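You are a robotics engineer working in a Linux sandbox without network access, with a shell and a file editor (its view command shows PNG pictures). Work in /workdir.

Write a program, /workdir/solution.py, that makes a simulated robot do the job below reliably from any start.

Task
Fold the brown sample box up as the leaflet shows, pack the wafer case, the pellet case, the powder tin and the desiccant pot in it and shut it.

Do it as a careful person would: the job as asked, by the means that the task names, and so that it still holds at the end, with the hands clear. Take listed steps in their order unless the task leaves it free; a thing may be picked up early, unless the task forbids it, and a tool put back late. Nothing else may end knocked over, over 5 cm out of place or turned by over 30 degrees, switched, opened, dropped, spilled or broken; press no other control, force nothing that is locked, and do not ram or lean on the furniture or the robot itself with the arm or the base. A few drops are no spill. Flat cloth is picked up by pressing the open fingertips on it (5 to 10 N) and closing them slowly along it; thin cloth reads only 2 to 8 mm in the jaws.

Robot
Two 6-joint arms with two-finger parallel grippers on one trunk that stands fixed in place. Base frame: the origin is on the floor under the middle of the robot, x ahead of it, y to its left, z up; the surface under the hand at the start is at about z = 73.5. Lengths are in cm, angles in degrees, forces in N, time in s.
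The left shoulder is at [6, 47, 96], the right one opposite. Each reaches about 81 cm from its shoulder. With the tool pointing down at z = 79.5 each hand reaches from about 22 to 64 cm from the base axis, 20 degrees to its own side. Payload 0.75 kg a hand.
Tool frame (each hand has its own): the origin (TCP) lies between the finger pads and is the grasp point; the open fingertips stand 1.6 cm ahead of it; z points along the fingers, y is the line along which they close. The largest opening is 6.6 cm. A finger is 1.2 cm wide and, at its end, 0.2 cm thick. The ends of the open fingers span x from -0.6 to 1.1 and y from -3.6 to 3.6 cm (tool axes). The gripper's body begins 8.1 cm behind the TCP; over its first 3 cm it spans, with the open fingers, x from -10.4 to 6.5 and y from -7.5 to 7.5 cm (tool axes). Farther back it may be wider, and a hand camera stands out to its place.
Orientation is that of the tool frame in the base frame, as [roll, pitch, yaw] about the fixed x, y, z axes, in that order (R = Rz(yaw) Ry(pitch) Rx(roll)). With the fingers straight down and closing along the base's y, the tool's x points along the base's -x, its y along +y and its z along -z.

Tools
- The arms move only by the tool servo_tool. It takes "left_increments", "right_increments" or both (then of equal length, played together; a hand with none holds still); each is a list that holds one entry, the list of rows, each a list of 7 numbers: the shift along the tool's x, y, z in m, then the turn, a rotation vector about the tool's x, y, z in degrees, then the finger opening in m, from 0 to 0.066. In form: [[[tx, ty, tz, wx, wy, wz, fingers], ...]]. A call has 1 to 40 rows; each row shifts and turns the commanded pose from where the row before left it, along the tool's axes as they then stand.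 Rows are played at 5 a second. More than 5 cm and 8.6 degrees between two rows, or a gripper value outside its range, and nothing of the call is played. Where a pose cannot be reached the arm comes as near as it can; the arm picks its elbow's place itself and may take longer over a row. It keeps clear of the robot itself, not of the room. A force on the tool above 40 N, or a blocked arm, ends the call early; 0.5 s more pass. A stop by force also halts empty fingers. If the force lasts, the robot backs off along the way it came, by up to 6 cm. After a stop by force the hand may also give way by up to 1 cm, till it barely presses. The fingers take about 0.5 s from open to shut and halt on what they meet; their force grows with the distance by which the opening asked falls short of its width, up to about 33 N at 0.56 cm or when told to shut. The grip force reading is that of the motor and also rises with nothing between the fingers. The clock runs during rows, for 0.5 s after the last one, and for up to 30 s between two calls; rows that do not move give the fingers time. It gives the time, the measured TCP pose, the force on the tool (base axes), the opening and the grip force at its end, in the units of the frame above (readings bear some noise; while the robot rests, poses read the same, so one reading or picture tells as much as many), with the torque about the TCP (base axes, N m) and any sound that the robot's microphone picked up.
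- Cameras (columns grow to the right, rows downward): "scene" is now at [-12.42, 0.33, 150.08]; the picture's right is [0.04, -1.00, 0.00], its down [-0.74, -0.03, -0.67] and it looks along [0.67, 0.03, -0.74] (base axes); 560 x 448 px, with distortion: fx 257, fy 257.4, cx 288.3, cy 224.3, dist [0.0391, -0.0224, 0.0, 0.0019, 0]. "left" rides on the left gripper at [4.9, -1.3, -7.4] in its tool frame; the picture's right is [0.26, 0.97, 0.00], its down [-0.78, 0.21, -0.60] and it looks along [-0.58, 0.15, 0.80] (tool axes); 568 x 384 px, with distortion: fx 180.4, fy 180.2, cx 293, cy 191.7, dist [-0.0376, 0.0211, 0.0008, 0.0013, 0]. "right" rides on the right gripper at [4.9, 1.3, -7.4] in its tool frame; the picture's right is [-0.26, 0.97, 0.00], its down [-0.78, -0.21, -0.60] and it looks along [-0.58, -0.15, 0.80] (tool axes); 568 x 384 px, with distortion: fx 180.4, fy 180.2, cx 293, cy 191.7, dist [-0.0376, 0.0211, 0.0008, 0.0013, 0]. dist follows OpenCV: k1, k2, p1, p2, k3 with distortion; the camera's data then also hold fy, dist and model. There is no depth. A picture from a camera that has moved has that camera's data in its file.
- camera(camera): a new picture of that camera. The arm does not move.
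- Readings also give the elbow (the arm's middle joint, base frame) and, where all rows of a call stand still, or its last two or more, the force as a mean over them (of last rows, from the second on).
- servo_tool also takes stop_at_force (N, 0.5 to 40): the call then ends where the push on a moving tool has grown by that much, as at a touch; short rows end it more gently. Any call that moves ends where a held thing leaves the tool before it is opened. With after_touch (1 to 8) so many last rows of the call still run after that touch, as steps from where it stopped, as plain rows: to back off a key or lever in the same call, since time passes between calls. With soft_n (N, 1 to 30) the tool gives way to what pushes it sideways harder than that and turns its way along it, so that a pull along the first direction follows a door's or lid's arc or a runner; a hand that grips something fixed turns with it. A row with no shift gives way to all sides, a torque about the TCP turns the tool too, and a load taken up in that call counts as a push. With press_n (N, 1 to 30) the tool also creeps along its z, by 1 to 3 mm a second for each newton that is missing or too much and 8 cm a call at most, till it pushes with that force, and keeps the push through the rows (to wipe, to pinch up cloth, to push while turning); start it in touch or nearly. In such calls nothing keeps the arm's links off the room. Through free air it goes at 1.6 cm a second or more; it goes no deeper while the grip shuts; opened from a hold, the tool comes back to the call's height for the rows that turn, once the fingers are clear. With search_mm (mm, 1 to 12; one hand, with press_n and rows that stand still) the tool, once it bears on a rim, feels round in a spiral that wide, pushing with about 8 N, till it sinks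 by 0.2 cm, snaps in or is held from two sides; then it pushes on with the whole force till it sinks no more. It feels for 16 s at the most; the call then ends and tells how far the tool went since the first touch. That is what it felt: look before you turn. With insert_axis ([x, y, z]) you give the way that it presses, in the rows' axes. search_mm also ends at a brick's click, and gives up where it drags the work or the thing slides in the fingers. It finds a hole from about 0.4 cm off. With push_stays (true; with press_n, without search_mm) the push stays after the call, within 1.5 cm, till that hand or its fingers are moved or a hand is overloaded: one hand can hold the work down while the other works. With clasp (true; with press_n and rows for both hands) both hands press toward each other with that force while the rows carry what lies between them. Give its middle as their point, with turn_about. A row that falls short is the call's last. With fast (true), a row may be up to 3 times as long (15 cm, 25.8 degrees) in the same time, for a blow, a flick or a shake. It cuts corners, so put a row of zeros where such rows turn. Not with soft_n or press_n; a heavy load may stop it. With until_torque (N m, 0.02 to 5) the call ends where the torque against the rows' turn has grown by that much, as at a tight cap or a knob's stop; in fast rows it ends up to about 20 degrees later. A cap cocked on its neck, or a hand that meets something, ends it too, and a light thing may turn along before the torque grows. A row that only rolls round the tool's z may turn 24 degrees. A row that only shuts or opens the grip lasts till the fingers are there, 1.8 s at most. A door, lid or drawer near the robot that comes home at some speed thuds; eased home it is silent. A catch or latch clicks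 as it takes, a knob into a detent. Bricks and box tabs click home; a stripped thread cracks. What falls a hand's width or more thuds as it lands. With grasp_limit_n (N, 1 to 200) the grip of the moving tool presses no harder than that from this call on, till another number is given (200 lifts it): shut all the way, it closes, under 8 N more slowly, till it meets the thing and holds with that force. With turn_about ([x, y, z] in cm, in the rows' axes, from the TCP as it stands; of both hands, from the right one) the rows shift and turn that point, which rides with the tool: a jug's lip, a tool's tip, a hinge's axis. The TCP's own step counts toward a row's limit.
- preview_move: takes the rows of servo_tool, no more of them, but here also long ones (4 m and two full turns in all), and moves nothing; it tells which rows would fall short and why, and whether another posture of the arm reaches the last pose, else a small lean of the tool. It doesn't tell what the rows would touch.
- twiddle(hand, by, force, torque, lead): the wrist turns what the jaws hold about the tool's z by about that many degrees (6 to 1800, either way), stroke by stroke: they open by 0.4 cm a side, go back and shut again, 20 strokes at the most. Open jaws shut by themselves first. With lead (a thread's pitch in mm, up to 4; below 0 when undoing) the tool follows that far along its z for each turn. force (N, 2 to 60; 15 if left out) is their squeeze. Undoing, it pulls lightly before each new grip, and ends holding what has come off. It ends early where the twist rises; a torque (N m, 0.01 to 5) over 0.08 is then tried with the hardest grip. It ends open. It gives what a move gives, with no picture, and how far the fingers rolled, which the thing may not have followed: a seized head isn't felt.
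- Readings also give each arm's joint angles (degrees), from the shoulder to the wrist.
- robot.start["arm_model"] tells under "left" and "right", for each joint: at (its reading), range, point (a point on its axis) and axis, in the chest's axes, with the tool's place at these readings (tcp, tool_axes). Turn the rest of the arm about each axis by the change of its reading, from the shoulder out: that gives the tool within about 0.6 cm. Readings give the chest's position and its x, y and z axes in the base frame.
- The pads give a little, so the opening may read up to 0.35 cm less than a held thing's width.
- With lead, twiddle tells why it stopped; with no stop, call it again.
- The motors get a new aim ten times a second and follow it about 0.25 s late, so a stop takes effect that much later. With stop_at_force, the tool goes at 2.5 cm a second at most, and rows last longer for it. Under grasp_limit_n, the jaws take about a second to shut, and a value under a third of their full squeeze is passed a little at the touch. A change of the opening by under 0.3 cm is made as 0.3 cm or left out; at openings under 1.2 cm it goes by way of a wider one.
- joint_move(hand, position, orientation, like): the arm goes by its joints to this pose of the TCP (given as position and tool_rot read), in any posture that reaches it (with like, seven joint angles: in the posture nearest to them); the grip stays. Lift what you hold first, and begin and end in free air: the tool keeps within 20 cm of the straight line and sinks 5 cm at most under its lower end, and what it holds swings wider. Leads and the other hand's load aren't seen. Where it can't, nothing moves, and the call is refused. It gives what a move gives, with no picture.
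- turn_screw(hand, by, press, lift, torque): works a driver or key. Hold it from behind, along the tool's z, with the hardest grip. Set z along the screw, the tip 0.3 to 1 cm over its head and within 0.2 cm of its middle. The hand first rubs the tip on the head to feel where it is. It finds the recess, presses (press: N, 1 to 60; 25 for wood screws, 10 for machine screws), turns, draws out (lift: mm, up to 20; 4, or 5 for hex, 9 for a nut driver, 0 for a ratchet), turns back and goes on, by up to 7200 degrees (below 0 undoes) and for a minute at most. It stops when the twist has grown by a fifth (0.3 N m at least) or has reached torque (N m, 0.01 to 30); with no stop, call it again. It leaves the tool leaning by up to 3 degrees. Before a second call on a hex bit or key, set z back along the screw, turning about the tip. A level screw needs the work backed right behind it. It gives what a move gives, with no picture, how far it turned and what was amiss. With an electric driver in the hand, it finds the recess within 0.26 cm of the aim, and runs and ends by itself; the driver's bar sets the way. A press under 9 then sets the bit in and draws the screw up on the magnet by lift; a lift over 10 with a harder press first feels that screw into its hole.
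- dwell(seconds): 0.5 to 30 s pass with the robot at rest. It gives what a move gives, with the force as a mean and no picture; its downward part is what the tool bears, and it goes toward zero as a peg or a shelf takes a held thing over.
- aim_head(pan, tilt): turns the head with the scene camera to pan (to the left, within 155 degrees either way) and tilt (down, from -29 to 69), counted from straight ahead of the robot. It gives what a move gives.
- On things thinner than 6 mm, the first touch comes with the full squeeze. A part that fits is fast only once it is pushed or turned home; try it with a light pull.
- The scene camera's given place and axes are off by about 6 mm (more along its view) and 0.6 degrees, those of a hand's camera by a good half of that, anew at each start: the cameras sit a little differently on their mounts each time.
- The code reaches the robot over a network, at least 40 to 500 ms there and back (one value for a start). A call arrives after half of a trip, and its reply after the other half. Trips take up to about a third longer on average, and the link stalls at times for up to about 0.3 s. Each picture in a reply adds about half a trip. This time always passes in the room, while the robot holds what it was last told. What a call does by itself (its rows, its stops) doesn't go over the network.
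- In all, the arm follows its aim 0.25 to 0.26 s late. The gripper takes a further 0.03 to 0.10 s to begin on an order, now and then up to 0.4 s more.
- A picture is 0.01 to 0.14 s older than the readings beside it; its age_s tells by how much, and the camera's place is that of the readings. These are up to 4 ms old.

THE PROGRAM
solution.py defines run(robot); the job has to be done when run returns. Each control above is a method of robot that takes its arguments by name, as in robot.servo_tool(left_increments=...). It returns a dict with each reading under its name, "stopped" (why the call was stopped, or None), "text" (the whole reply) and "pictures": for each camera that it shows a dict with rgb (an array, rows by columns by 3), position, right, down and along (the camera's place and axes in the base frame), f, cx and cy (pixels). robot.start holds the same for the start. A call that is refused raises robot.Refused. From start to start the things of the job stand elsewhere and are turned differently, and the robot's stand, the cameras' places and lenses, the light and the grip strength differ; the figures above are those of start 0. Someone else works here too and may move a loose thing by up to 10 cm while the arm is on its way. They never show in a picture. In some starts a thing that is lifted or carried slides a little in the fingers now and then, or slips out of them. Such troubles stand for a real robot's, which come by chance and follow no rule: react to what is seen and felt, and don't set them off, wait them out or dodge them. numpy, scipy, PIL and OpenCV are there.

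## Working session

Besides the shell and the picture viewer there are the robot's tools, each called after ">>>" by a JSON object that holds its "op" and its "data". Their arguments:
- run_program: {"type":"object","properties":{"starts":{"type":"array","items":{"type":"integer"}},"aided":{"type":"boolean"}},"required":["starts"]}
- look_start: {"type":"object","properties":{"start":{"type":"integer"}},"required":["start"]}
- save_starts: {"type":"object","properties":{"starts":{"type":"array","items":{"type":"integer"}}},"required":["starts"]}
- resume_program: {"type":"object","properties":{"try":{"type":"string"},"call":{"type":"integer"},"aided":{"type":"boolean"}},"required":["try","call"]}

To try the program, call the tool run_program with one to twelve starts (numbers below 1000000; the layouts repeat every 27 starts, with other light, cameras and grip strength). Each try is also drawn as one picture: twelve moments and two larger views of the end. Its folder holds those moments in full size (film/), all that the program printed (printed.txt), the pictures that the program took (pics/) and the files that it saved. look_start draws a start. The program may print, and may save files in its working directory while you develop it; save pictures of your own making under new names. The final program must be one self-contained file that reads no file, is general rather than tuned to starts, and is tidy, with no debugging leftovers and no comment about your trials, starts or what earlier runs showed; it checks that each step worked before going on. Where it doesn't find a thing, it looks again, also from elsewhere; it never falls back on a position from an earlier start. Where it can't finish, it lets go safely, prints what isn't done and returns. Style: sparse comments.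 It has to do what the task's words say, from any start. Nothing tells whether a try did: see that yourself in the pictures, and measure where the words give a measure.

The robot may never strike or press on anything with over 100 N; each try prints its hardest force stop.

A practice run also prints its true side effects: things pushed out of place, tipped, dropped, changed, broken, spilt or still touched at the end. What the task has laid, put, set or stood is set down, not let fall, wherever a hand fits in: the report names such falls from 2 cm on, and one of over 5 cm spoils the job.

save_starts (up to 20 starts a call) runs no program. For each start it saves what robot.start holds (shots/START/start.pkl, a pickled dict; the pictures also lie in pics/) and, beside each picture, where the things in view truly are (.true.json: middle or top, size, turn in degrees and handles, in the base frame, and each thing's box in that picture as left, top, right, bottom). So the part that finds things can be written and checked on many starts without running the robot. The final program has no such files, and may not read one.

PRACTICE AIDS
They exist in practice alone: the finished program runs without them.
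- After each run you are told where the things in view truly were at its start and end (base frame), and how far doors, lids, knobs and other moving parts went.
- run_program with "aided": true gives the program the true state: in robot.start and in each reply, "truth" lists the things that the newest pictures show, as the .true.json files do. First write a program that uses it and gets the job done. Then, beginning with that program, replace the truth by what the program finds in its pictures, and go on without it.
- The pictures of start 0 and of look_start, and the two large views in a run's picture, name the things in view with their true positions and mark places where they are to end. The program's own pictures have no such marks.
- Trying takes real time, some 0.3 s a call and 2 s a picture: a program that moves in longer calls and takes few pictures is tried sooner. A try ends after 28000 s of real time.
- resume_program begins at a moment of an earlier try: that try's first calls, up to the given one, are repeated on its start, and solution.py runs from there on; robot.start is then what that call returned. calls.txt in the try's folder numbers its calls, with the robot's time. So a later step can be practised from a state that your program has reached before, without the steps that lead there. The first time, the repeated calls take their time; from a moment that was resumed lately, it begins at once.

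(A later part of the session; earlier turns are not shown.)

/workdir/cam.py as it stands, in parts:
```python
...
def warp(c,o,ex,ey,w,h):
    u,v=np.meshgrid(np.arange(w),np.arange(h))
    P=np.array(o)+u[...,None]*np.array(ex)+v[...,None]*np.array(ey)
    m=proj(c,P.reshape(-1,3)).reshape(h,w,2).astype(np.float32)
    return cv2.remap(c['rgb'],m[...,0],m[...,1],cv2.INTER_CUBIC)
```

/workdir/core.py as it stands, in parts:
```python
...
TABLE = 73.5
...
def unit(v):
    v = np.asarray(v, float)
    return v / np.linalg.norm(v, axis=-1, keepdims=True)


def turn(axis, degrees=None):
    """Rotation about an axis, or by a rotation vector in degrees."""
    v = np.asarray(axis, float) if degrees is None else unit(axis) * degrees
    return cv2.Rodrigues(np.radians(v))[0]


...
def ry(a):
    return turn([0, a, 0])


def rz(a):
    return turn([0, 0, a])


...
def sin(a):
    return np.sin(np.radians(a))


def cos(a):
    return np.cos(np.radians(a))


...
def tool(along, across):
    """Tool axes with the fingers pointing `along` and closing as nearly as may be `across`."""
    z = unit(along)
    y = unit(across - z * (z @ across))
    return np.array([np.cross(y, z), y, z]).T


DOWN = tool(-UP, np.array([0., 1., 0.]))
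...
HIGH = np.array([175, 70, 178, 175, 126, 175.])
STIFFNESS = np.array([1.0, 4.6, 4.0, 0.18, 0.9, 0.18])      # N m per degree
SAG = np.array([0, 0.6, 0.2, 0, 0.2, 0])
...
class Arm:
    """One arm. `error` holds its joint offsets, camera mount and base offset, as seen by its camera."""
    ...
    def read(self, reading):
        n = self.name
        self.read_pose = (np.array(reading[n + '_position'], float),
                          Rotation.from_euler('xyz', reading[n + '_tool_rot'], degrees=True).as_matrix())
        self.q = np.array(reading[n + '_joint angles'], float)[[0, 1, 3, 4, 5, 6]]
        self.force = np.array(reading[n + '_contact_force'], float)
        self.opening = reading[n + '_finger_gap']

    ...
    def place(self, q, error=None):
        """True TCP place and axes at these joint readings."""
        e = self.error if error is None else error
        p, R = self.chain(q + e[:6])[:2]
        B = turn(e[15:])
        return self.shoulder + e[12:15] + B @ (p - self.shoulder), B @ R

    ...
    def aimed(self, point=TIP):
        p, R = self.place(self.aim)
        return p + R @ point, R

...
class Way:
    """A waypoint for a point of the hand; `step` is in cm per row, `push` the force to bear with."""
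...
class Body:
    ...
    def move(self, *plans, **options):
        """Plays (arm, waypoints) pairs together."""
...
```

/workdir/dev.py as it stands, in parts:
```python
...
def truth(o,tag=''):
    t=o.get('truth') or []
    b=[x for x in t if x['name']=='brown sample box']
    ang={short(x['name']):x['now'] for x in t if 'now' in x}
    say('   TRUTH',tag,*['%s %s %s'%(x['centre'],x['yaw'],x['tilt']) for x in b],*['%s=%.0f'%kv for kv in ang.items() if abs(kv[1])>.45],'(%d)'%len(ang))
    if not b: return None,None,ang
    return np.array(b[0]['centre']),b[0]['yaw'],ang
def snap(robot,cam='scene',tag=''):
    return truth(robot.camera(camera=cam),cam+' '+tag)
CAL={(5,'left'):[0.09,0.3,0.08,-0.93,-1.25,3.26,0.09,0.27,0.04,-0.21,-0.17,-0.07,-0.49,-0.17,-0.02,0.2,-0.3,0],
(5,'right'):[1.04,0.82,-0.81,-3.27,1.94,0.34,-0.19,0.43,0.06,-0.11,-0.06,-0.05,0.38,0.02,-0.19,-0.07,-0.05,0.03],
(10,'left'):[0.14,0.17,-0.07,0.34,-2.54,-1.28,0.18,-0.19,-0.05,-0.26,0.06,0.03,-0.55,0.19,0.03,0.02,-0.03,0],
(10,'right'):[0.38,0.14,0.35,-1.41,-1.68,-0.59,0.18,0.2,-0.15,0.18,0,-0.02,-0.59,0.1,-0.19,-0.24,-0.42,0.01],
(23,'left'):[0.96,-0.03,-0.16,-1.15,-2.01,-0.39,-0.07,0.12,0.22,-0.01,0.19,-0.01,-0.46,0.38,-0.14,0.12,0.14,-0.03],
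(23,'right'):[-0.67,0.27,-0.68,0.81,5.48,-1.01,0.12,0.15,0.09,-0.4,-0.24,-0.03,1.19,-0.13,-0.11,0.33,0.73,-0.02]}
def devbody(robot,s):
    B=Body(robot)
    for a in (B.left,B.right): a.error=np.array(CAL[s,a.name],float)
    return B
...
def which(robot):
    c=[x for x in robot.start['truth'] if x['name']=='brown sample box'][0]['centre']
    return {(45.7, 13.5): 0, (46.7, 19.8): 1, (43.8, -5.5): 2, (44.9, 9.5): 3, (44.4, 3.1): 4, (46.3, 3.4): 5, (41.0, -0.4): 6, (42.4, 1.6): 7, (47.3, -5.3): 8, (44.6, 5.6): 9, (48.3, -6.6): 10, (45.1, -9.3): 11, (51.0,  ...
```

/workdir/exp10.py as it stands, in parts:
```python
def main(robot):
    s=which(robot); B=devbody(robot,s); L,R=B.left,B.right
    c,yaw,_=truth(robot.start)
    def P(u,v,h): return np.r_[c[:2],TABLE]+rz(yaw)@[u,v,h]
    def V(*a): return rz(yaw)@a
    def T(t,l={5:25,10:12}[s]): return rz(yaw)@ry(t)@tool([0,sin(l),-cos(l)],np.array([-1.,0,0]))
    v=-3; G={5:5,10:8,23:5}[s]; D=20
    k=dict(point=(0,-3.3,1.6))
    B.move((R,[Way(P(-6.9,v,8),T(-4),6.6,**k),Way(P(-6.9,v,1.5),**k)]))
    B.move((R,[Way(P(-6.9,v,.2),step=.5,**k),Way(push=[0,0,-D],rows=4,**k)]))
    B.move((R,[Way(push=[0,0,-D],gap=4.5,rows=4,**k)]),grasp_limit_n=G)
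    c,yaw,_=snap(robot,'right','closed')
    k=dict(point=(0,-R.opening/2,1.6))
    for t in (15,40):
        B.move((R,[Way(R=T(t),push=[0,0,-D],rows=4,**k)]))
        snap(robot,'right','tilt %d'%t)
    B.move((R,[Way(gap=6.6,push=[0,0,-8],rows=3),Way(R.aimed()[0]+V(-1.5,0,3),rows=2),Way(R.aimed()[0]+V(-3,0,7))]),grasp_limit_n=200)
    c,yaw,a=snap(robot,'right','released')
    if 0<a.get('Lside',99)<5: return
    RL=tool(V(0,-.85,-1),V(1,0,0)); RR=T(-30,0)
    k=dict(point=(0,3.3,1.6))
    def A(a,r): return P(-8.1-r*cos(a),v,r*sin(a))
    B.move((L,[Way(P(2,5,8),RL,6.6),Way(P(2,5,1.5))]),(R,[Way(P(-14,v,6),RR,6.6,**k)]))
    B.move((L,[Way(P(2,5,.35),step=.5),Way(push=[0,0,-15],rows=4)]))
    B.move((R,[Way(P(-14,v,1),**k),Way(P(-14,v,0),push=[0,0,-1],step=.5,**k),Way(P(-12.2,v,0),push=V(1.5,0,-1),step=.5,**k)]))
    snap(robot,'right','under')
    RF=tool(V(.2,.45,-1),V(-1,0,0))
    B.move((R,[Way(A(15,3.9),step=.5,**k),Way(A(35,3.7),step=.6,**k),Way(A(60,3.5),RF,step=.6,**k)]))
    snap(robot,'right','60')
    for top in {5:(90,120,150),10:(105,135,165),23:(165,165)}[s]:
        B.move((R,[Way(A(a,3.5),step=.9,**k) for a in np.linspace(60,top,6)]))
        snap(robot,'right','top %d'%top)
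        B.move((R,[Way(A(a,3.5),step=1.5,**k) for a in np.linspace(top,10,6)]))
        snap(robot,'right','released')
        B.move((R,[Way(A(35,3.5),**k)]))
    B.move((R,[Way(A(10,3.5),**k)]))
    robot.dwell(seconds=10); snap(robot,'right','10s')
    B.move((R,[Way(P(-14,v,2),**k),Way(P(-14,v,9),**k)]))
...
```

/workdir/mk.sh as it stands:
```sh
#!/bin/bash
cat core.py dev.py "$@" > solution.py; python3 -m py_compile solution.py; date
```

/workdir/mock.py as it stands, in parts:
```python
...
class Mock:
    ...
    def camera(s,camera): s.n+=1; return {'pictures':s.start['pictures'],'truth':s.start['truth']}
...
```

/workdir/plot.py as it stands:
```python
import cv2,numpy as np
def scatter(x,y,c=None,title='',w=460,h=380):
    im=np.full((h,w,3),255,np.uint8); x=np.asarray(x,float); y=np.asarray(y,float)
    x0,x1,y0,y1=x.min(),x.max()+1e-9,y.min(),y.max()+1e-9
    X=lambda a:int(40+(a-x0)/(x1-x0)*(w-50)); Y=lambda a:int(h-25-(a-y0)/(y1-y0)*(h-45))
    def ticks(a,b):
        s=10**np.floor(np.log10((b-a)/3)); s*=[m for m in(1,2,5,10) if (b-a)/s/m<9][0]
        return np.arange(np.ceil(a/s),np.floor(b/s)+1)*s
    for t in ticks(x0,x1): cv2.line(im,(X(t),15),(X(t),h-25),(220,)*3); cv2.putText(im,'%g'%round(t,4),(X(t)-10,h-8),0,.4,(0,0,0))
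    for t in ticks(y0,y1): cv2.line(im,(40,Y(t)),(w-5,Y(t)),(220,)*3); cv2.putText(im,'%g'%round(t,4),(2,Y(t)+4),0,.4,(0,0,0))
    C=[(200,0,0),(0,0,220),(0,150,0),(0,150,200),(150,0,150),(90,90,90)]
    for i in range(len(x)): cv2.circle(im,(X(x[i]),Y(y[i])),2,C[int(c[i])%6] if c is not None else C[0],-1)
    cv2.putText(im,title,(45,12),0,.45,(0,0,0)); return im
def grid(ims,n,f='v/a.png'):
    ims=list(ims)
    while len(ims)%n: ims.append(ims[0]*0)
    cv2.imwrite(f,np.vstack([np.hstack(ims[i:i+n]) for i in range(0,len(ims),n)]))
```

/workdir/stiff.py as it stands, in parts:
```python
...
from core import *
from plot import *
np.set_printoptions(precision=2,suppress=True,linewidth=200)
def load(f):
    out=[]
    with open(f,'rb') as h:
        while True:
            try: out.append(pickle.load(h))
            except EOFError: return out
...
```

View /workdir/v/a.png

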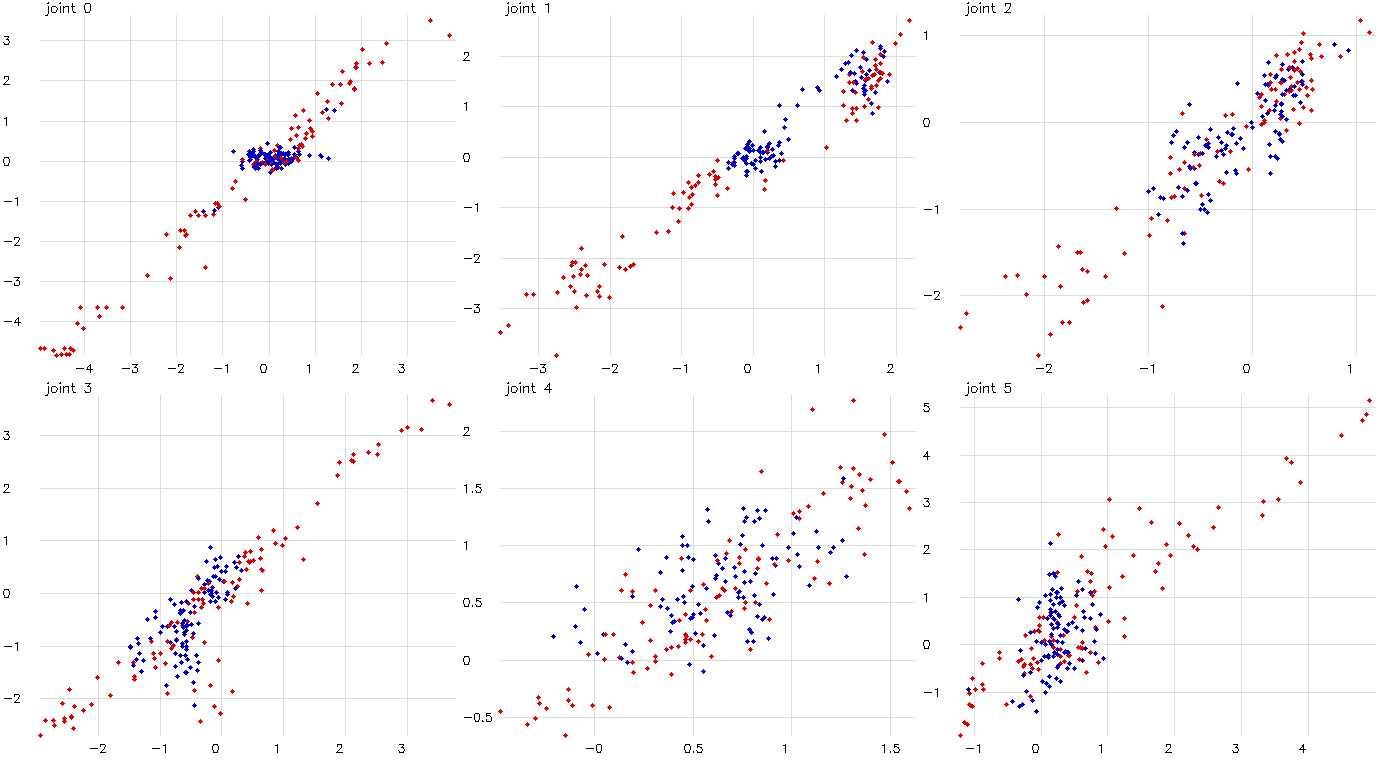

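```bash
cd /workdir && python3 - <<'E'
t=open('core.py').read()
t=t.replace("[1.0, 4.6, 4.0, 0.18, 0.9, 0.18]","[1.35, 5.5, 5.5, 1.15, 2.5, 0.2]")
open('core.py','w').write(t)
t=open('exp10.py').read()
t=t.replace("l={5:25,10:12}[s]","l=0").replace("for t in (15,40):","for t in (15,28):").replace("G={5:5,10:8,23:5}[s]","G=8")
t=t.replace("B.move((R,[Way(gap=6.6,push=[0,0,-8],rows=3),Way(R.aimed()[0]+V(-1.5,0,3),rows=2),Way(R.aimed()[0]+V(-3,0,7))]),grasp_limit_n=200)",
"B.move((R,[Way(rows=2,**k),Way(P(-8,v,1),gap=6.6,rows=3,**k),Way(P(-10,v,5),T(0),**k)]),grasp_limit_n=200)")
t=t.replace("{5:(90,120,150),10:(105,135,165),23:(165,165)}[s]","(60,90,120,150,170)")
open('exp10.py','w').write(t)
E
./mk.sh exp10.py; for s in 10; do python3 mock.py $s; done; rm -f /tmp/m/log.*
```

```text
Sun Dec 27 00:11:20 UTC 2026
END 87.50000000000006 48
```

>>> {"op": "run_program", "data": {"starts": [10], "aided": true}}

```text
start 10: the program ran to its end; ended at 105 s after 48 calls; force stops 0; side effects: courier box is still touched; picture: runs/019_start10/film.png
truly, at the start (base frame, cm): brown sample box middle [48.3, -6.6, 73.6], turned 1.0 degrees; wafer case middle [42.9, 32.0, 74.4], turned -160.0 degrees; brown sample box inside top [48.3, -6.5, 73.8], turned 1.0 degrees; pellet case middle [57.0, 41.1, 74.4], turned -23.0 degrees; powder tin middle [52.6, -29.8, 74.5], turned -125.0 degrees; desiccant pot middle [44.6, -43.2, 74.5], turned -157.0 degrees; brown sample box left side middle [37.7, -6.9, 73.6], turned to -0.0 degrees (shut 90.0, open 0.0); brown sample box left front ear middle [38.0, -17.1, 73.6], turned to -0.0 degrees (shut 90.0, open 0.0); brown sample box left lid wing middle [38.3, 13.1, 73.6], turned to 0.0 degrees (shut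 90.0, open 0.0); brown sample box left back ear middle [37.5, 3.1, 73.6], turned to 0.0 degrees (shut 90.0, open 0.0); brown sample box front wall middle [48.5, -16.7, 73.6], turned to -0.0 degrees (shut 90.0, open 0.0); brown sample box lid middle [47.8, 13.0, 73.6], turned to 0.0 degrees (shut 90.0, open 0.0); brown sample box wall top middle [48.6, -19.5, 73.6], turned to -0.0 degrees (shut 90.0, open 0.0); brown sample box back wall middle [48.1, 3.4, 73.6], turned to -0.0 degrees (shut 90.0, open 0.0); brown sample box inner wall middle [48.7, -22.2, 73.6], turned to 0.0 degrees (shut 90.0, open 0.0); brown sample box lid flap middle [47.6, 22.1, 73.6], turned to 0.0 degrees (shut 90.0, open 0.0)
truly, at the end (base frame, cm): brown sample box middle [49.3, -6.2, 73.6], turned 2.0 degrees; wafer case middle [42.9, 32.0, 74.4], turned -160.0 degrees; brown sample box inside top [49.3, -6.0, 73.8], turned 2.0 degrees; pellet case middle [57.0, 41.1, 74.4], turned -23.0 degrees; powder tin middle [52.6, -29.8, 74.5], turned -125.0 degrees; desiccant pot middle [44.6, -43.2, 74.5], turned -157.0 degrees; brown sample box back wall middle [48.9, 3.9, 73.6], turned to 0.2 degrees (shut 90.0, open 0.0); brown sample box right back ear middle [59.5, 4.3, 73.7], turned to 0.2 degrees (shut 90.0, open 0.0); brown sample box left side middle [40.9, -6.5, 76.0], turned to 82.6 degrees (shut 90.0, open 0.0); brown sample box right side middle [59.9, -5.8, 73.7], turned to 0.1 degrees (shut 90.0, open 0.0); brown sample box left front ear middle [40.1, -16.5, 75.9], turned to -24.7 degrees (shut 90.0, open 0.0); brown sample box left back ear middle [39.4, 3.2, 75.9], turned to -24.7 degrees (shut 90.0, open 0.0); brown sample box lid middle [48.6, 13.4, 73.7], turned to -0.2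 degrees (shut 90.0, open 0.0); brown sample box right lid wing middle [58.1, 14.1, 73.7], turned to 0.0 degrees (shut 90.0, open 0.0); brown sample box front wall middle [49.7, -16.2, 73.7], turned to 0.1 degrees (shut 90.0, open 0.0); brown sample box left lid wing middle [39.0, 13.4, 73.7], turned to 0.0 degrees (shut 90.0, open 0.0)
truly, parts that move: brown sample box left side turns from 90 (shut) to 0 (open) degrees: -0 at the start, -0 to 148.4 on the way, 82.6 at the end; brown sample box left front ear turns from 90 (shut) to 0 (open) degrees: -0 at the start, -31.3 to -0 on the way, -24.7 at the end; brown sample box left lid wing turns from 90 (shut) to 0 (open) degrees: 0 at the start, 0 to 0 on the way, 0 at the end; brown sample box left back ear turns from 90 (shut) to 0 (open) degrees: 0 at the start, -31.3 to 0 on the way, -24.7 at the end; brown sample box front wall turns from 90 (shut) to 0 (open) degrees: -0 at the start, -0 to 0.1 on the way, 0.1 at the end; brown sample box lid turns from 90 (shut) to 0 (open) degrees: 0 at the start, -0.2 to 0 on the way, -0.2 at the end; brown sample box wall top turns from 90 (shut) to 0 (open) degrees: -0 at the start, -0 to -0 on the way, -0 at the end; brown sample box back wall turns from 90 (shut) to 0 (open) degrees: -0 at the start, -0 to 0.2 on the way, 0.2 at the end
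```

```bash
cd /workdir && cat runs/019_start10/log.txt | grep -v 'push \[0. 0. 0.\]' | cut -c1-150
```

```text
   TRUTH  [48.3, -6.6, 73.6] 1.0 0 (10)
5.9 r aim [38.16 -9.78 -0.03] err [-0.06 -0.03  0.07] rot [-0.1  0.4  0.2] push [  0.   0. -20.] F [ 6.  6. 24.] gap 6.51 0.1 
12.4 r aim [38.16 -9.78 -0.03] err [-0.74 -0.05 -0.07] rot [-0.5  1.1  0.3] push [  0.   0. -20.] F [-1.  2. 27.] gap 5.24 6.6 
   TRUTH right closed [48.0, -6.7, 73.6] 1.0 0 (10)
14.6 r aim [38.24 -9.78  0.83] err [-0.51  0.02 -0.06] rot [-0.7  0.5  0.5] push [  0.   0. -20.] F [-9. -8. 21.] gap 4.93 6.8 
   TRUTH right tilt 15 [48.0, -6.7, 73.6] 1.0 0 Lside=20 (10)
16.7 r aim [38.46 -9.77  1.38] err [-0.49  0.03 -0.09] rot [-0.6  0.2  0.6] push [  0.   0. -20.] F [-10.  -8.  21.] gap 4.84 8.2 
   TRUTH right tilt 28 [48.0, -6.7, 73.6] 1.0 0 Lside=33 (10)
   TRUTH right released [48.7, -6.5, 73.6] 1.0 0 Lside=12 (10)
26.4 l aim [50.61 -1.47  0.35] err [ 0.16 -0.01  0.38] rot [-0.  -0.1  0.2] push [  0.   0. -15.] F [ 2. -2. 19.] gap 6.6 0.1 
29.1 r aim [39.41 -9.66  1.65] err [-0.18 -0.09 -0.19] rot [-0.5  0.6  0.6] push [ 1.  0. -1.] F [-7. -8.  5.] gap 6.6 0.1 
   TRUTH right under [48.8, -6.7, 73.6] 1.0 0 Lside=12 (10)
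   TRUTH right 60 [48.8, -6.7, 73.6] 2.0 0 Lside=52 (10)
   TRUTH right top 60 [48.8, -6.7, 73.6] 2.0 0 Lside=52 (10)
   TRUTH right released [48.8, -6.7, 73.6] 2.0 0 Lside=23 (10)
   TRUTH right top 90 [48.8, -6.7, 73.6] 2.0 0 Lside=75 (10)
   TRUTH right released [48.8, -6.7, 73.6] 2.0 0 Lside=38 (10)
   TRUTH right top 120 [48.8, -6.6, 73.6] 2.0 0 Lside=104 (10)
   TRUTH right released [48.8, -6.6, 73.6] 2.0 0 Lside=53 (10)
   TRUTH right top 150 [48.9, -6.6, 73.6] 2.0 0 Lside=140 Lfrontear=-10 Lbackear=-10 (10)
   TRUTH right released [48.9, -6.6, 73.6] 2.0 0 Lside=74 (10)
   TRUTH right top 170 [49.3, -6.2, 73.6] 2.0 0 Lside=148 Lfrontear=-31 Lbackear=-31 (10)
   TRUTH right released [49.4, -6.2, 73.6] 2.0 0 Lside=83 Lfrontear=-25 Lbackear=-25 (10)
   TRUTH right 10s [49.3, -6.2, 73.6] 2.0 0 Lside=83 Lfrontear=-25 Lbackear=-25 (10)
   TRUTH left  [49.3, -6.2, 73.6] 2.0 0 Lside=83 Lfrontear=-25 Lbackear=-25 (10)
   TRUTH scene 30s [49.3, -6.2, 73.6] 2.0 0 Lside=83 Lfrontear=-25 Lbackear=-25 (10)
```

```bash
cd /workdir; ls runs/019_start10/film runs/019_start10/pics | tr '\n' ' '; python3 -c "
import cv2,glob
for f in sorted(glob.glob('runs/019_start10/film/*')): print(f,cv2.imread(f).shape if f.endswith('png') or f.endswith('jpg') else '')"
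```

```text
runs/019_start10/film: 00_0s.png 01_6s.png 02_20s.png 03_26s.png 04_33s.png 05_44s.png 06_51s.png 07_64s.png 08_69s.png 09_81s.png 10_105s.png 11_105s.png  runs/019_start10/pics: 000_left.json 000_left.png 000_right.json 000_right.png 000_scene.json 000_scene.png 006_right.json 006_right.png 008_right.json 008_right.png 010_right.json 010_right.png 013_right.json 013_right.png 018_right.json 018_right.png 021_right.json 021_right.png 023_right.json 023_right.png 026_right.json 026_right.png 029_right.json 029_right.png 032_right.json 032_right.png 035_right.json 035_right.png 038_right.json 038_right.png 041_right.json 041_right.png 044_right.json 044_right.png 048_right.json 048_right.png 050_right.json 050_right.png 056_right.json 056_right.png 058_left.json 058_left.png 061_scene.json 061_scene.png runs/019_start10/film/00_0s.png (400, 640, 3)
runs/019_start10/film/01_6s.png (400, 640, 3)
runs/019_start10/film/02_20s.png (400, 640, 3)
runs/019_start10/film/03_26s.png (400, 640, 3)
runs/019_start10/film/04_33s.png (400, 640, 3)
runs/019_start10/film/05_44s.png (400, 640, 3)
runs/019_start10/film/06_51s.png (400, 640, 3)
runs/019_start10/film/07_64s.png (400, 640, 3)
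runs/019_start10/film/08_69s.png (400, 640, 3)
runs/019_start10/film/09_81s.png (400, 640, 3)
runs/019_start10/film/10_105s.png (400, 640, 3)
runs/019_start10/film/11_105s.png (400, 640, 3)
```

View /workdir/runs/019_start10/film.png

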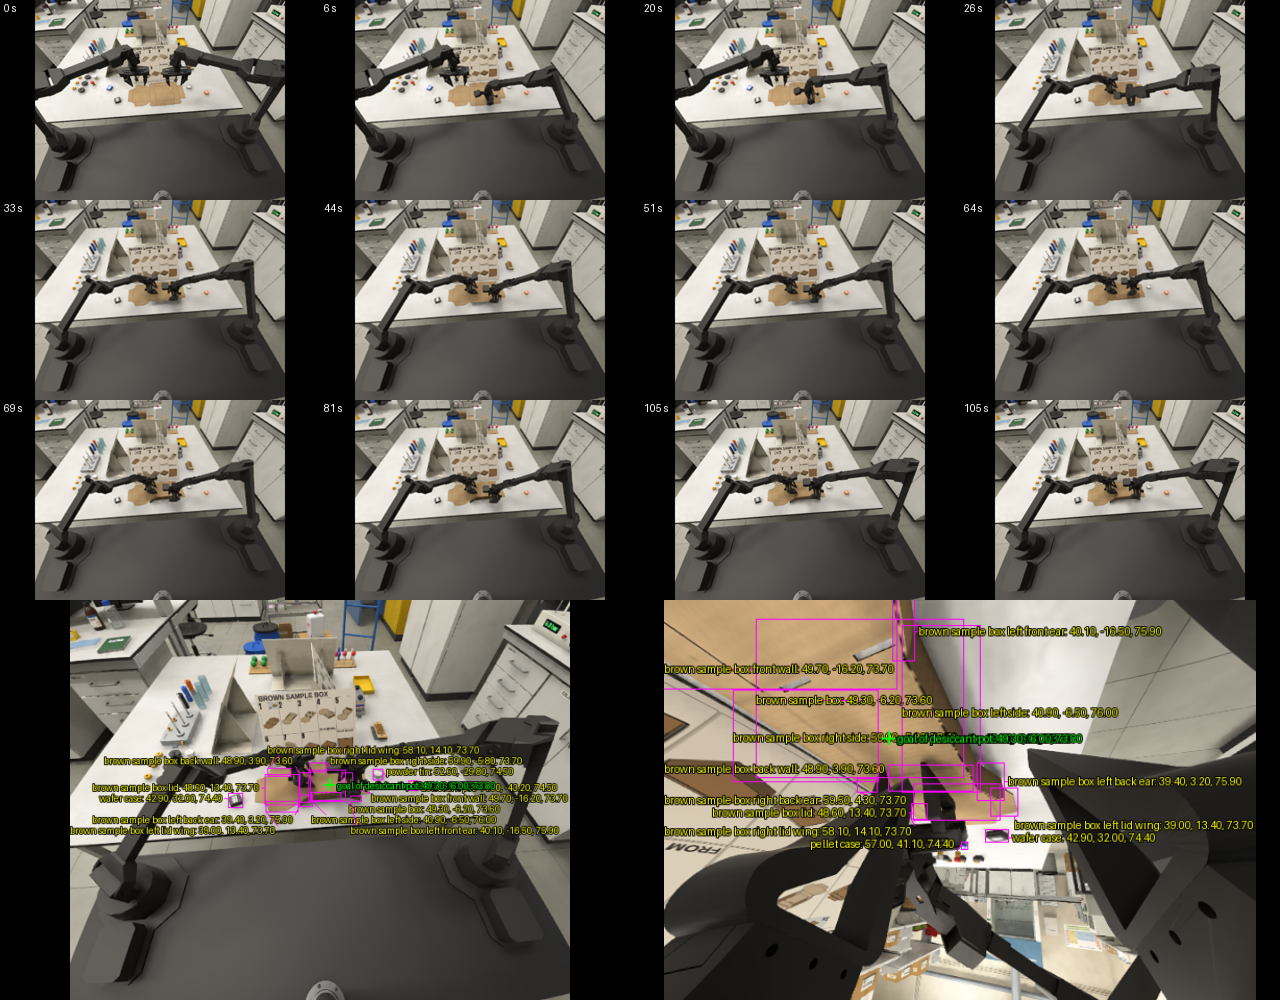

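```bash
cd /workdir && cat > exp11.py <<'E'
def main(robot):
    s=which(robot); B=devbody(robot,s); L,R=B.left,B.right
    c,yaw,_=truth(robot.start)
    def P(u,v,h): return np.r_[c[:2],TABLE]+rz(yaw)@[u,v,h]
    def V(*a): return rz(yaw)@a
    if s==5:
        RL=tool(np.array([0,-1,-.05]),np.array([1.,0,0]))
        RL=RL if RL[2,0]>0 else RL@rz(180)
        B.move((L,[Way([36,20,100]),Way([36,6,96],RL)]),(R,[Way([36,-12,92],DOWN)]))
        for a in (0,45,90,135,180):
            B.move((R,[Way(R=rz(-a+90)@DOWN)])); robot.camera(camera='left')
        B.move((R,[Way(R=rz(0)@DOWN,gap=0,rows=4)])); robot.camera(camera='left')
        B.move((R,[Way(R=rz(90)@DOWN,gap=0,rows=4)])); robot.camera(camera='left')
        return
    def T(t,l=0): return rz(yaw)@ry(t)@tool([0,sin(l),-cos(l)],np.array([-1.,0,0]))
    v=-3; G=8; D=20
    k=dict(point=(0,-3.3,1.6))
    B.move((R,[Way(P(-6.9,v,8),T(-4),6.6,**k),Way(P(-6.9,v,1.5),**k),Way(P(-6.9,v,.2),step=.5,**k),Way(push=[0,0,-D],rows=4,**k)]))
    B.move((R,[Way(push=[0,0,-D],gap=4.5,rows=4,**k)]),grasp_limit_n=G)
    k=dict(point=(0,-R.opening/2,1.6))
    B.move((R,[Way(R=T(28),push=[0,0,-D],rows=6,**k),Way(rows=2,**k),Way(P(-8,v,1),gap=6.6,rows=3,**k),Way(P(-10,v,5),T(0),**k)]))
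    c,yaw,a=snap(robot,'right','released')
    RL=tool(V(0,-.85,-1),V(1,0,0)); RR=T(-30)
    k=dict(point=(0,3.3,1.6))
    def A(a,r): return P(-8.1-r*cos(a),v,r*sin(a))
    B.move((L,[Way(P(2,5,8),RL,6.6),Way(P(2,5,1.5)),Way(P(2,5,.35),step=.5),Way(push=[0,0,-15],rows=4)]),(R,[Way(P(-14,v,6),RR,6.6,**k)]),grasp_limit_n=200)
    RF=tool(V(.2,.45,-1),V(-1,0,0))
    B.move((R,[Way(P(-14,v,1),**k),Way(P(-14,v,0),push=[0,0,-1],step=.5,**k),Way(P(-12.2,v,0),push=V(1.5,0,-1),step=.5,**k),
      Way(A(15,3.9),step=.5,**k),Way(A(35,3.7),step=.6,**k),Way(A(60,3.5),RF,step=.6,**k)]+[Way(A(a,3.5),step=.9,**k) for a in np.linspace(60,143,6)]))
    snap(robot,'right','top')
    B.move((R,[Way(A(100,3.5),**k),Way(A(60,3.5),**k),Way(P(-11,v,8),**k),Way(P(-12,-11.5,8),T(0),0)]))
    c,yaw,a=snap(robot,'right','released')
    sa=a.get('Lside',75)
    def E(e,r,h=3.0): return P(-8.1-h*cos(sa)+r*sin(e)*sin(sa),-7.35-r*cos(e),.1+h*sin(sa)+r*sin(e)*cos(sa))
    B.move((R,[Way(E(-35,4.5)+[0,0,5]),Way(E(-35,4.5),step=1.5)]))
    for top in (45,90,120,150):
        B.move((R,[Way(E(e,4.2),step=1) for e in np.linspace(top-60,top,5)]))
        snap(robot,'right','top %d'%top)
        B.move((R,[Way(E(e,4.2),step=1.5) for e in np.linspace(top,top-100,6)]))
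        snap(robot,'right','released')
    B.move((R,[Way(R.aimed()[0]+[0,0,6])]))
    snap(robot,'right'); snap(robot,'left')
E
./mk.sh exp11.py; for s in 5 10; do python3 mock.py $s; done; rm -f /tmp/m/log.*
```

```text
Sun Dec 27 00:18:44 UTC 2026
END 26.0 15
END 52.20000000000003 29
```

>>> {"op": "run_program", "data": {"starts": [5,10], "aided": true}}

```text
start 5: the program ran to its end; ended at 22 s after 15 calls; force stops 0; side effects: none; picture: runs/020_start5/film.png
truly, at the start (base frame, cm): brown sample box middle [46.3, 3.4, 73.6], turned 3.0 degrees; wafer case middle [40.8, 45.2, 74.4], turned -163.0 degrees; brown sample box inside top [46.3, 3.6, 73.8], turned 3.0 degrees; pellet case middle [55.6, 37.8, 74.4], turned 36.0 degrees; powder tin middle [46.0, -20.0, 74.5], turned -151.0 degrees; desiccant pot middle [34.8, -15.5, 74.5], turned 0.0 degrees; brown sample box left front ear middle [36.3, -7.3, 73.6], turned to -0.0 degrees (shut 90.0, open 0.0); brown sample box left side middle [35.8, 2.9, 73.6], turned to -0.0 degrees (shut 90.0, open 0.0); brown sample box front wall middle [46.8, -6.7, 73.6], turned to -0.0 degrees (shut 90.0, open 0.0); brown sample box wall top middle [46.9, -9.4, 73.6], turned to -0.0 degrees (shut 90.0, open 0.0); brown sample box inner wall middle [47.0, -12.1, 73.6], turned to 0.0 degrees (shut 90.0, open 0.0); brown sample box left back ear middle [35.4, 12.9, 73.6], turned to 0.0 degrees (shut 90.0, open 0.0); brown sample box back wall middle [45.9, 13.5, 73.6], turned to -0.0 degrees (shut 90.0, open 0.0); brown sample box right front ear middle [57.3, -6.4, 73.6], turned to -0.0 degrees (shut 90.0, open 0.0); brown sample box left lid wing middle [35.9, 22.9, 73.6], turned to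 0.0 degrees (shut 90.0, open 0.0); brown sample box right side middle [56.9, 3.9, 73.6], turned to -0.0 degrees (shut 90.0, open 0.0)
truly, at the end (base frame, cm): brown sample box middle [46.3, 3.4, 73.6], turned 3.0 degrees; wafer case middle [40.8, 45.2, 74.4], turned -163.0 degrees; brown sample box inside top [46.3, 3.6, 73.8], turned 3.0 degrees; powder tin middle [46.0, -20.0, 74.5], turned -151.0 degrees; desiccant pot middle [34.8, -15.5, 74.5], turned 0.0 degrees; brown sample box left front ear middle [36.3, -7.3, 73.6], turned to -0.0 degrees (shut 90.0, open 0.0); brown sample box left side middle [35.8, 2.9, 73.6], turned to -0.0 degrees (shut 90.0, open 0.0); brown sample box left back ear middle [35.4, 12.9, 73.6], turned to 0.0 degrees (shut 90.0, open 0.0); brown sample box inner wall middle [47.0, -12.1, 73.6], turned to 0.0 degrees (shut 90.0, open 0.0); brown sample box wall top middle [46.9, -9.4, 73.6], turned to -0.0 degrees (shut 90.0, open 0.0); brown sample box front wall middle [46.8, -6.7, 73.6], turned to -0.0 degrees (shut 90.0, open 0.0); brown sample box back wall middle [45.9, 13.5, 73.6], turned to -0.0 degrees (shut 90.0, open 0.0); brown sample box left lid wing middle [35.9, 22.9, 73.6], turned to 0.0 degrees (shut 90.0, open 0.0); brown sample box lid middle [45.5, 23.0, 73.6], turned to 0.0 degrees (shut 90.0, open 0.0); brown sample box right front ear middle [57.3, -6.4, 73.6], turned to -0.0 degrees (shut 90.0, open 0.0); brown sample box right side middle [56.9, 3.9, 73.6], turned to -0.0 degrees (shut 90.0, open 0.0)
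truly, parts that move: brown sample box left front ear turns from 90 (shut) to 0 (open) degrees: -0 at the start, -0 to -0 on the way, -0 at the end; brown sample box left side turns from 90 (shut) to 0 (open) degrees: -0 at the start, -0 to -0 on the way, -0 at the end; brown sample box front wall turns from 90 (shut) to 0 (open) degrees: -0 at the start, -0 to -0 on the way, -0 at the end; brown sample box wall top turns from 90 (shut) to 0 (open) degrees: -0 at the start, -0 to -0 on the way, -0 at the end; brown sample box inner wall turns from 90 (shut) to 0 (open) degrees: 0 at the start, 0 to 0 on the way, 0 at the end; brown sample box left back ear turns from 90 (shut) to 0 (open) degrees: 0 at the start, 0 to 0 on the way, 0 at the end; brown sample box back wall turns from 90 (shut) to 0 (open) degrees: -0 at the start, -0 to -0 on the way, -0 at the end; brown sample box right front ear turns from 90 (shut) to 0 (open) degrees: -0 at the start, -0 to -0 on the way, -0 at the end

start 10: the program ran to its end; ended at 62 s after 29 calls; force stops 0; side effects: courier box is still touched; picture: runs/020_start10/film.png
truly, at the start (base frame, cm): brown sample box middle [48.3, -6.6, 73.6], turned 1.0 degrees; wafer case middle [42.9, 32.0, 74.4], turned -160.0 degrees; brown sample box inside top [48.3, -6.5, 73.8], turned 1.0 degrees; pellet case middle [57.0, 41.1, 74.4], turned -23.0 degrees; powder tin middle [52.6, -29.8, 74.5], turned -125.0 degrees; desiccant pot middle [44.6, -43.2, 74.5], turned -157.0 degrees; brown sample box left side middle [37.7, -6.9, 73.6], turned to -0.0 degrees (shut 90.0, open 0.0); brown sample box left front ear middle [38.0, -17.1, 73.6], turned to -0.0 degrees (shut 90.0, open 0.0); brown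 sample box left lid wing middle [38.3, 13.1, 73.6], turned to 0.0 degrees (shut 90.0, open 0.0); brown sample box left back ear middle [37.5, 3.1, 73.6], turned to 0.0 degrees (shut 90.0, open 0.0); brown sample box front wall middle [48.5, -16.7, 73.6], turned to -0.0 degrees (shut 90.0, open 0.0); brown sample box lid middle [47.8, 13.0, 73.6], turned to 0.0 degrees (shut 90.0, open 0.0); brown sample box wall top middle [48.6, -19.5, 73.6], turned to -0.0 degrees (shut 90.0, open 0.0); brown sample box back wall middle [48.1, 3.4, 73.6], turned to -0.0 degrees (shut 90.0, open 0.0); brown sample box inner wall middle [48.7, -22.2, 73.6], turned to 0.0 degrees (shut 90.0, open 0.0); brown sample box lid flap middle [47.6, 22.1, 73.6], turned to 0.0 degrees (shut 90.0, open 0.0)
truly, at the end (base frame, cm): brown sample box middle [48.9, -6.5, 73.6], turned 2.0 degrees; wafer case middle [42.9, 32.0, 74.4], turned -160.0 degrees; brown sample box inside top [48.9, -6.4, 73.8], turned 2.0 degrees; pellet case middle [57.0, 41.1, 74.4], turned -23.0 degrees; powder tin middle [52.6, -29.8, 74.5], turned -125.0 degrees; desiccant pot middle [44.6, -43.2, 74.5], turned -157.0 degrees; brown sample box back wall middle [48.5, 3.5, 73.6], turned to 0.1 degrees (shut 90.0, open 0.0); brown sample box left front ear middle [42.6, -14.6, 77.0], turned to 80.0 degrees (shut 90.0, open 0.0); brown sample box right back ear middle [59.1, 3.8, 73.7], turned to 0.1 degrees (shut 90.0, open 0.0); brown sample box right side middle [59.4, -6.2, 73.7], turned to 0.1 degrees (shut 90.0, open 0.0); brown sample box left back ear middle [39.4, 3.2, 75.8], turned to -0.2 degrees (shut 90.0, open 0.0); brown sample box left side middle [39.7, -6.8, 75.9], turned to 66.1 degrees (shut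 90.0, open 0.0); brown sample box front wall middle [49.2, -16.6, 73.7], turned to 0.0 degrees (shut 90.0, open 0.0); brown sample box wall top middle [49.3, -19.3, 73.7], turned to -0.0 degrees (shut 90.0, open 0.0); brown sample box lid middle [48.2, 13.1, 73.7], turned to -0.1 degrees (shut 90.0, open 0.0); brown sample box inner wall middle [49.4, -22.0, 73.7], turned to -0.0 degrees (shut 90.0, open 0.0)
truly, parts that move: brown sample box left side turns from 90 (shut) to 0 (open) degrees: -0 at the start, -0 to 134.1 on the way, 66.1 at the end; brown sample box left front ear turns from 90 (shut) to 0 (open) degrees: -0 at the start, -0.1 to 151.7 on the way, 80 at the end; brown sample box left lid wing turns from 90 (shut) to 0 (open) degrees: 0 at the start, 0 to 0 on the way, 0 at the end; brown sample box left back ear turns from 90 (shut) to 0 (open) degrees: 0 at the start, -0.2 to 0 on the way, -0.2 at the end; brown sample box front wall turns from 90 (shut) to 0 (open) degrees: -0 at the start, -0 to 0.1 on the way, 0 at the end; brown sample box lid turns from 90 (shut) to 0 (open) degrees: 0 at the start, -0.1 to 0 on the way, -0.1 at the end; brown sample box wall top turns from 90 (shut) to 0 (open) degrees: -0 at the start, -0 to -0 on the way, -0 at the end; brown sample box back wall turns from 90 (shut) to 0 (open) degrees: -0 at the start, -0 to 0.1 on the way, 0.1 at the end
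```

```bash
cd /workdir && cat runs/020_start10/log.txt | grep TRUTH | cut -c1-150; cat cam.py; ls runs/020_start5/pics; cat runs/020_start5/calls.txt | cut -c1-100
```

```text
   TRUTH  [48.3, -6.6, 73.6] 1.0 0 (10)
   TRUTH right released [48.6, -6.4, 73.6] 2.0 0 Lside=10 (10)
   TRUTH right top [48.9, -6.5, 73.6] 2.0 0 Lside=134 (10)
   TRUTH right released [48.9, -6.5, 73.6] 2.0 0 Lside=70 (10)
   TRUTH right top 45 [48.9, -6.5, 73.6] 2.0 0 Lfrontear=42 Lside=90 (10)
   TRUTH right released [48.9, -6.5, 73.6] 2.0 0 Lfrontear=19 Lside=70 (10)
   TRUTH right top 90 [48.9, -6.5, 73.6] 2.0 0 Lfrontear=93 Lside=87 (10)
   TRUTH right released [48.9, -6.5, 73.6] 2.0 0 Lfrontear=48 Lside=70 (10)
   TRUTH right top 120 [48.9, -6.5, 73.6] 2.0 0 Lfrontear=126 Lside=76 (10)
   TRUTH right released [48.9, -6.5, 73.6] 2.0 0 Lfrontear=66 Lside=70 (10)
   TRUTH right top 150 [48.9, -6.5, 73.6] 2.0 0 Lfrontear=152 Lside=70 (10)
   TRUTH right released [48.9, -6.5, 73.6] 2.0 0 Lfrontear=80 Lside=66 (10)
   TRUTH right  [48.9, -6.5, 73.6] 2.0 0 Lfrontear=80 Lside=66 (10)
   TRUTH left  [48.9, -6.5, 73.6] 2.0 0 Lfrontear=80 Lside=66 (10)
import numpy as np, cv2, json
def load(path):
    c=json.load(open(path+'.json')); c={k:(np.array(v) if isinstance(v,list) else v) for k,v in c.items()}
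    c['rgb']=cv2.imread(path+'.png')[:,:,::-1].copy(); return c
def K(c): return np.array([[c['f'],0,c['cx']],[0,c['fy'],c['cy']],[0,0,1.]])
def Rc(c):
    R=np.array([c['right'],c['down'],c['along']],float); u,_,v=np.linalg.svd(R); return u@v
def rays(c,px):
    n=cv2.undistortPoints(np.array(px,float).reshape(-1,1,2),K(c),np.array(c['dist'],float)).reshape(-1,2)
    return np.c_[n,np.ones(len(n))]@Rc(c)
def plane(c,px,z):
    d=rays(c,px); return c['position']+d*((z-c['position'][2])/d[:,2])[:,None]
def proj(c,P):
    X=(np.array(P,float).reshape(-1,3)-c['position'])@Rc(c).T
    x=X[:,0]/X[:,2];y=X[:,1]/X[:,2];r=x*x+y*y;k1,k2,p1,p2,k3=c['dist']
    f=1+k1*r+k2*r*r+k3*r**3
    return np.c_[c['f']*(x*f+2*p1*x*y+p2*(r+2*x*x))+c['cx'],c['fy']*(y*f+p1*(r+2*y*y)+2*p2*x*y)+c['cy']]
def warp(c,o,ex,ey,w,h):
    u,v=np.meshgrid(np.arange(w),np.arange(h))
    P=np.array(o)+u[...,None]*np.array(ex)+v[...,None]*np.array(ey)
    m=proj(c,P.reshape(-1,3)).reshape(h,w,2).astype(np.float32)
    return cv2.remap(c['rgb'],m[...,0],m[...,1],cv2.INTER_CUBIC)
000_left.json
000_left.png
000_right.json
000_right.png
000_scene.json
000_scene.png
004_left.json
004_left.png
006_left.json
006_left.png
008_left.json
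008_left.png
011_left.json
011_left.png
013_left.json
013_left.png
016_left.json
016_left.png
018_left.json
018_left.png
1 4.4 s servo_tool
2 7.4 s servo_tool
3 7.5 s camera
4 9.3 s servo_tool
5 9.4 s camera
6 11.5 s servo_tool
7 11.6 s camera
8 13.6 s servo_tool
9 13.7 s camera
10 15.7 s servo_tool
11 15.8 s camera
12 18.8 s servo_tool
13 18.9 s camera
14 22.1 s servo_tool
15 22.2 s camera
```

```bash
cd /workdir && cat > shape.py <<'E'
from core import *
import cam,pickle,glob
exec(open('stiff.py').read().split('D=[]')[0].split('from plot import *')[1])
exec([l for l in open('dev.py').read().split('def devbody')[0].split('def snap')[1].split('\n',2)][2])
log=load('runs/020_start5/log.pkl'); fs=sorted(glob.glob('runs/020_start5/pics/0*_left.png'))[1:]
ims=[]
for i in (0,2,4,5,6):
    o=log[i+1][1]; L,R=Arm('left',o),Arm('right',o); L.error=np.array(CAL[5,'left']); R.error=np.array(CAL[5,'right'])
    c=cam.load(fs[i][:-4]); p0,R0=L.read_pose; p1,R1=L.place(L.q); M=turn(L.error[9:12])
    c['position']=p1+R1@(R0.T@(c['position']-p0)+L.error[6:9])
    for k in('right','down','along'): c[k]=R1@M@R0.T@c[k]
    p,Q=R.place(R.q); d=Q.T@unit(p-c['position']); ax=0 if abs(d[1])>abs(d[0]) else 1
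    print(i,Q.T@(c['position']-p))
    s=22; im=cam.warp(c,p-Q[:,ax]*13-Q[:,2]*24,Q[:,ax]/s,Q[:,2]/s,26*s,27*s)[:,:,::-1]
    im=(255*(im/255.)**.55).astype(np.uint8).copy()
    for t in range(-12,13,2): cv2.line(im,((t+13)*s,0),((t+13)*s,999),(0,0,255) if t==0 else (0,200,200),1); cv2.putText(im,str(t),((t+13)*s+2,12),0,.4,(0,0,255))
    for t in range(-22,3,2): cv2.line(im,(0,(t+24)*s),(999,(t+24)*s),(0,0,255) if t==0 else (0,200,200),1); cv2.putText(im,str(t),(2,(t+24)*s-2),0,.4,(0,0,255))
    cv2.putText(im,'xy'[ax],(20,40),0,1,(0,0,255),2); ims.append(im)
ims.append(cv2.resize(cv2.rotate(cv2.imread(fs[1]),cv2.ROTATE_180),(26*s,27*s)))
cv2.imwrite('v/a.jpg',np.vstack([np.hstack(ims[:3]),np.hstack(ims[3:])]))
E
python3 shape.py
```

```text
0 [-26.67  -0.83  -7.35]
2 [-1.19 26.54 -7.17]
4 [26.5   1.02 -6.93]
5 [-0.7  26.57 -6.89]
6 [-26.59  -0.98  -6.82]
```

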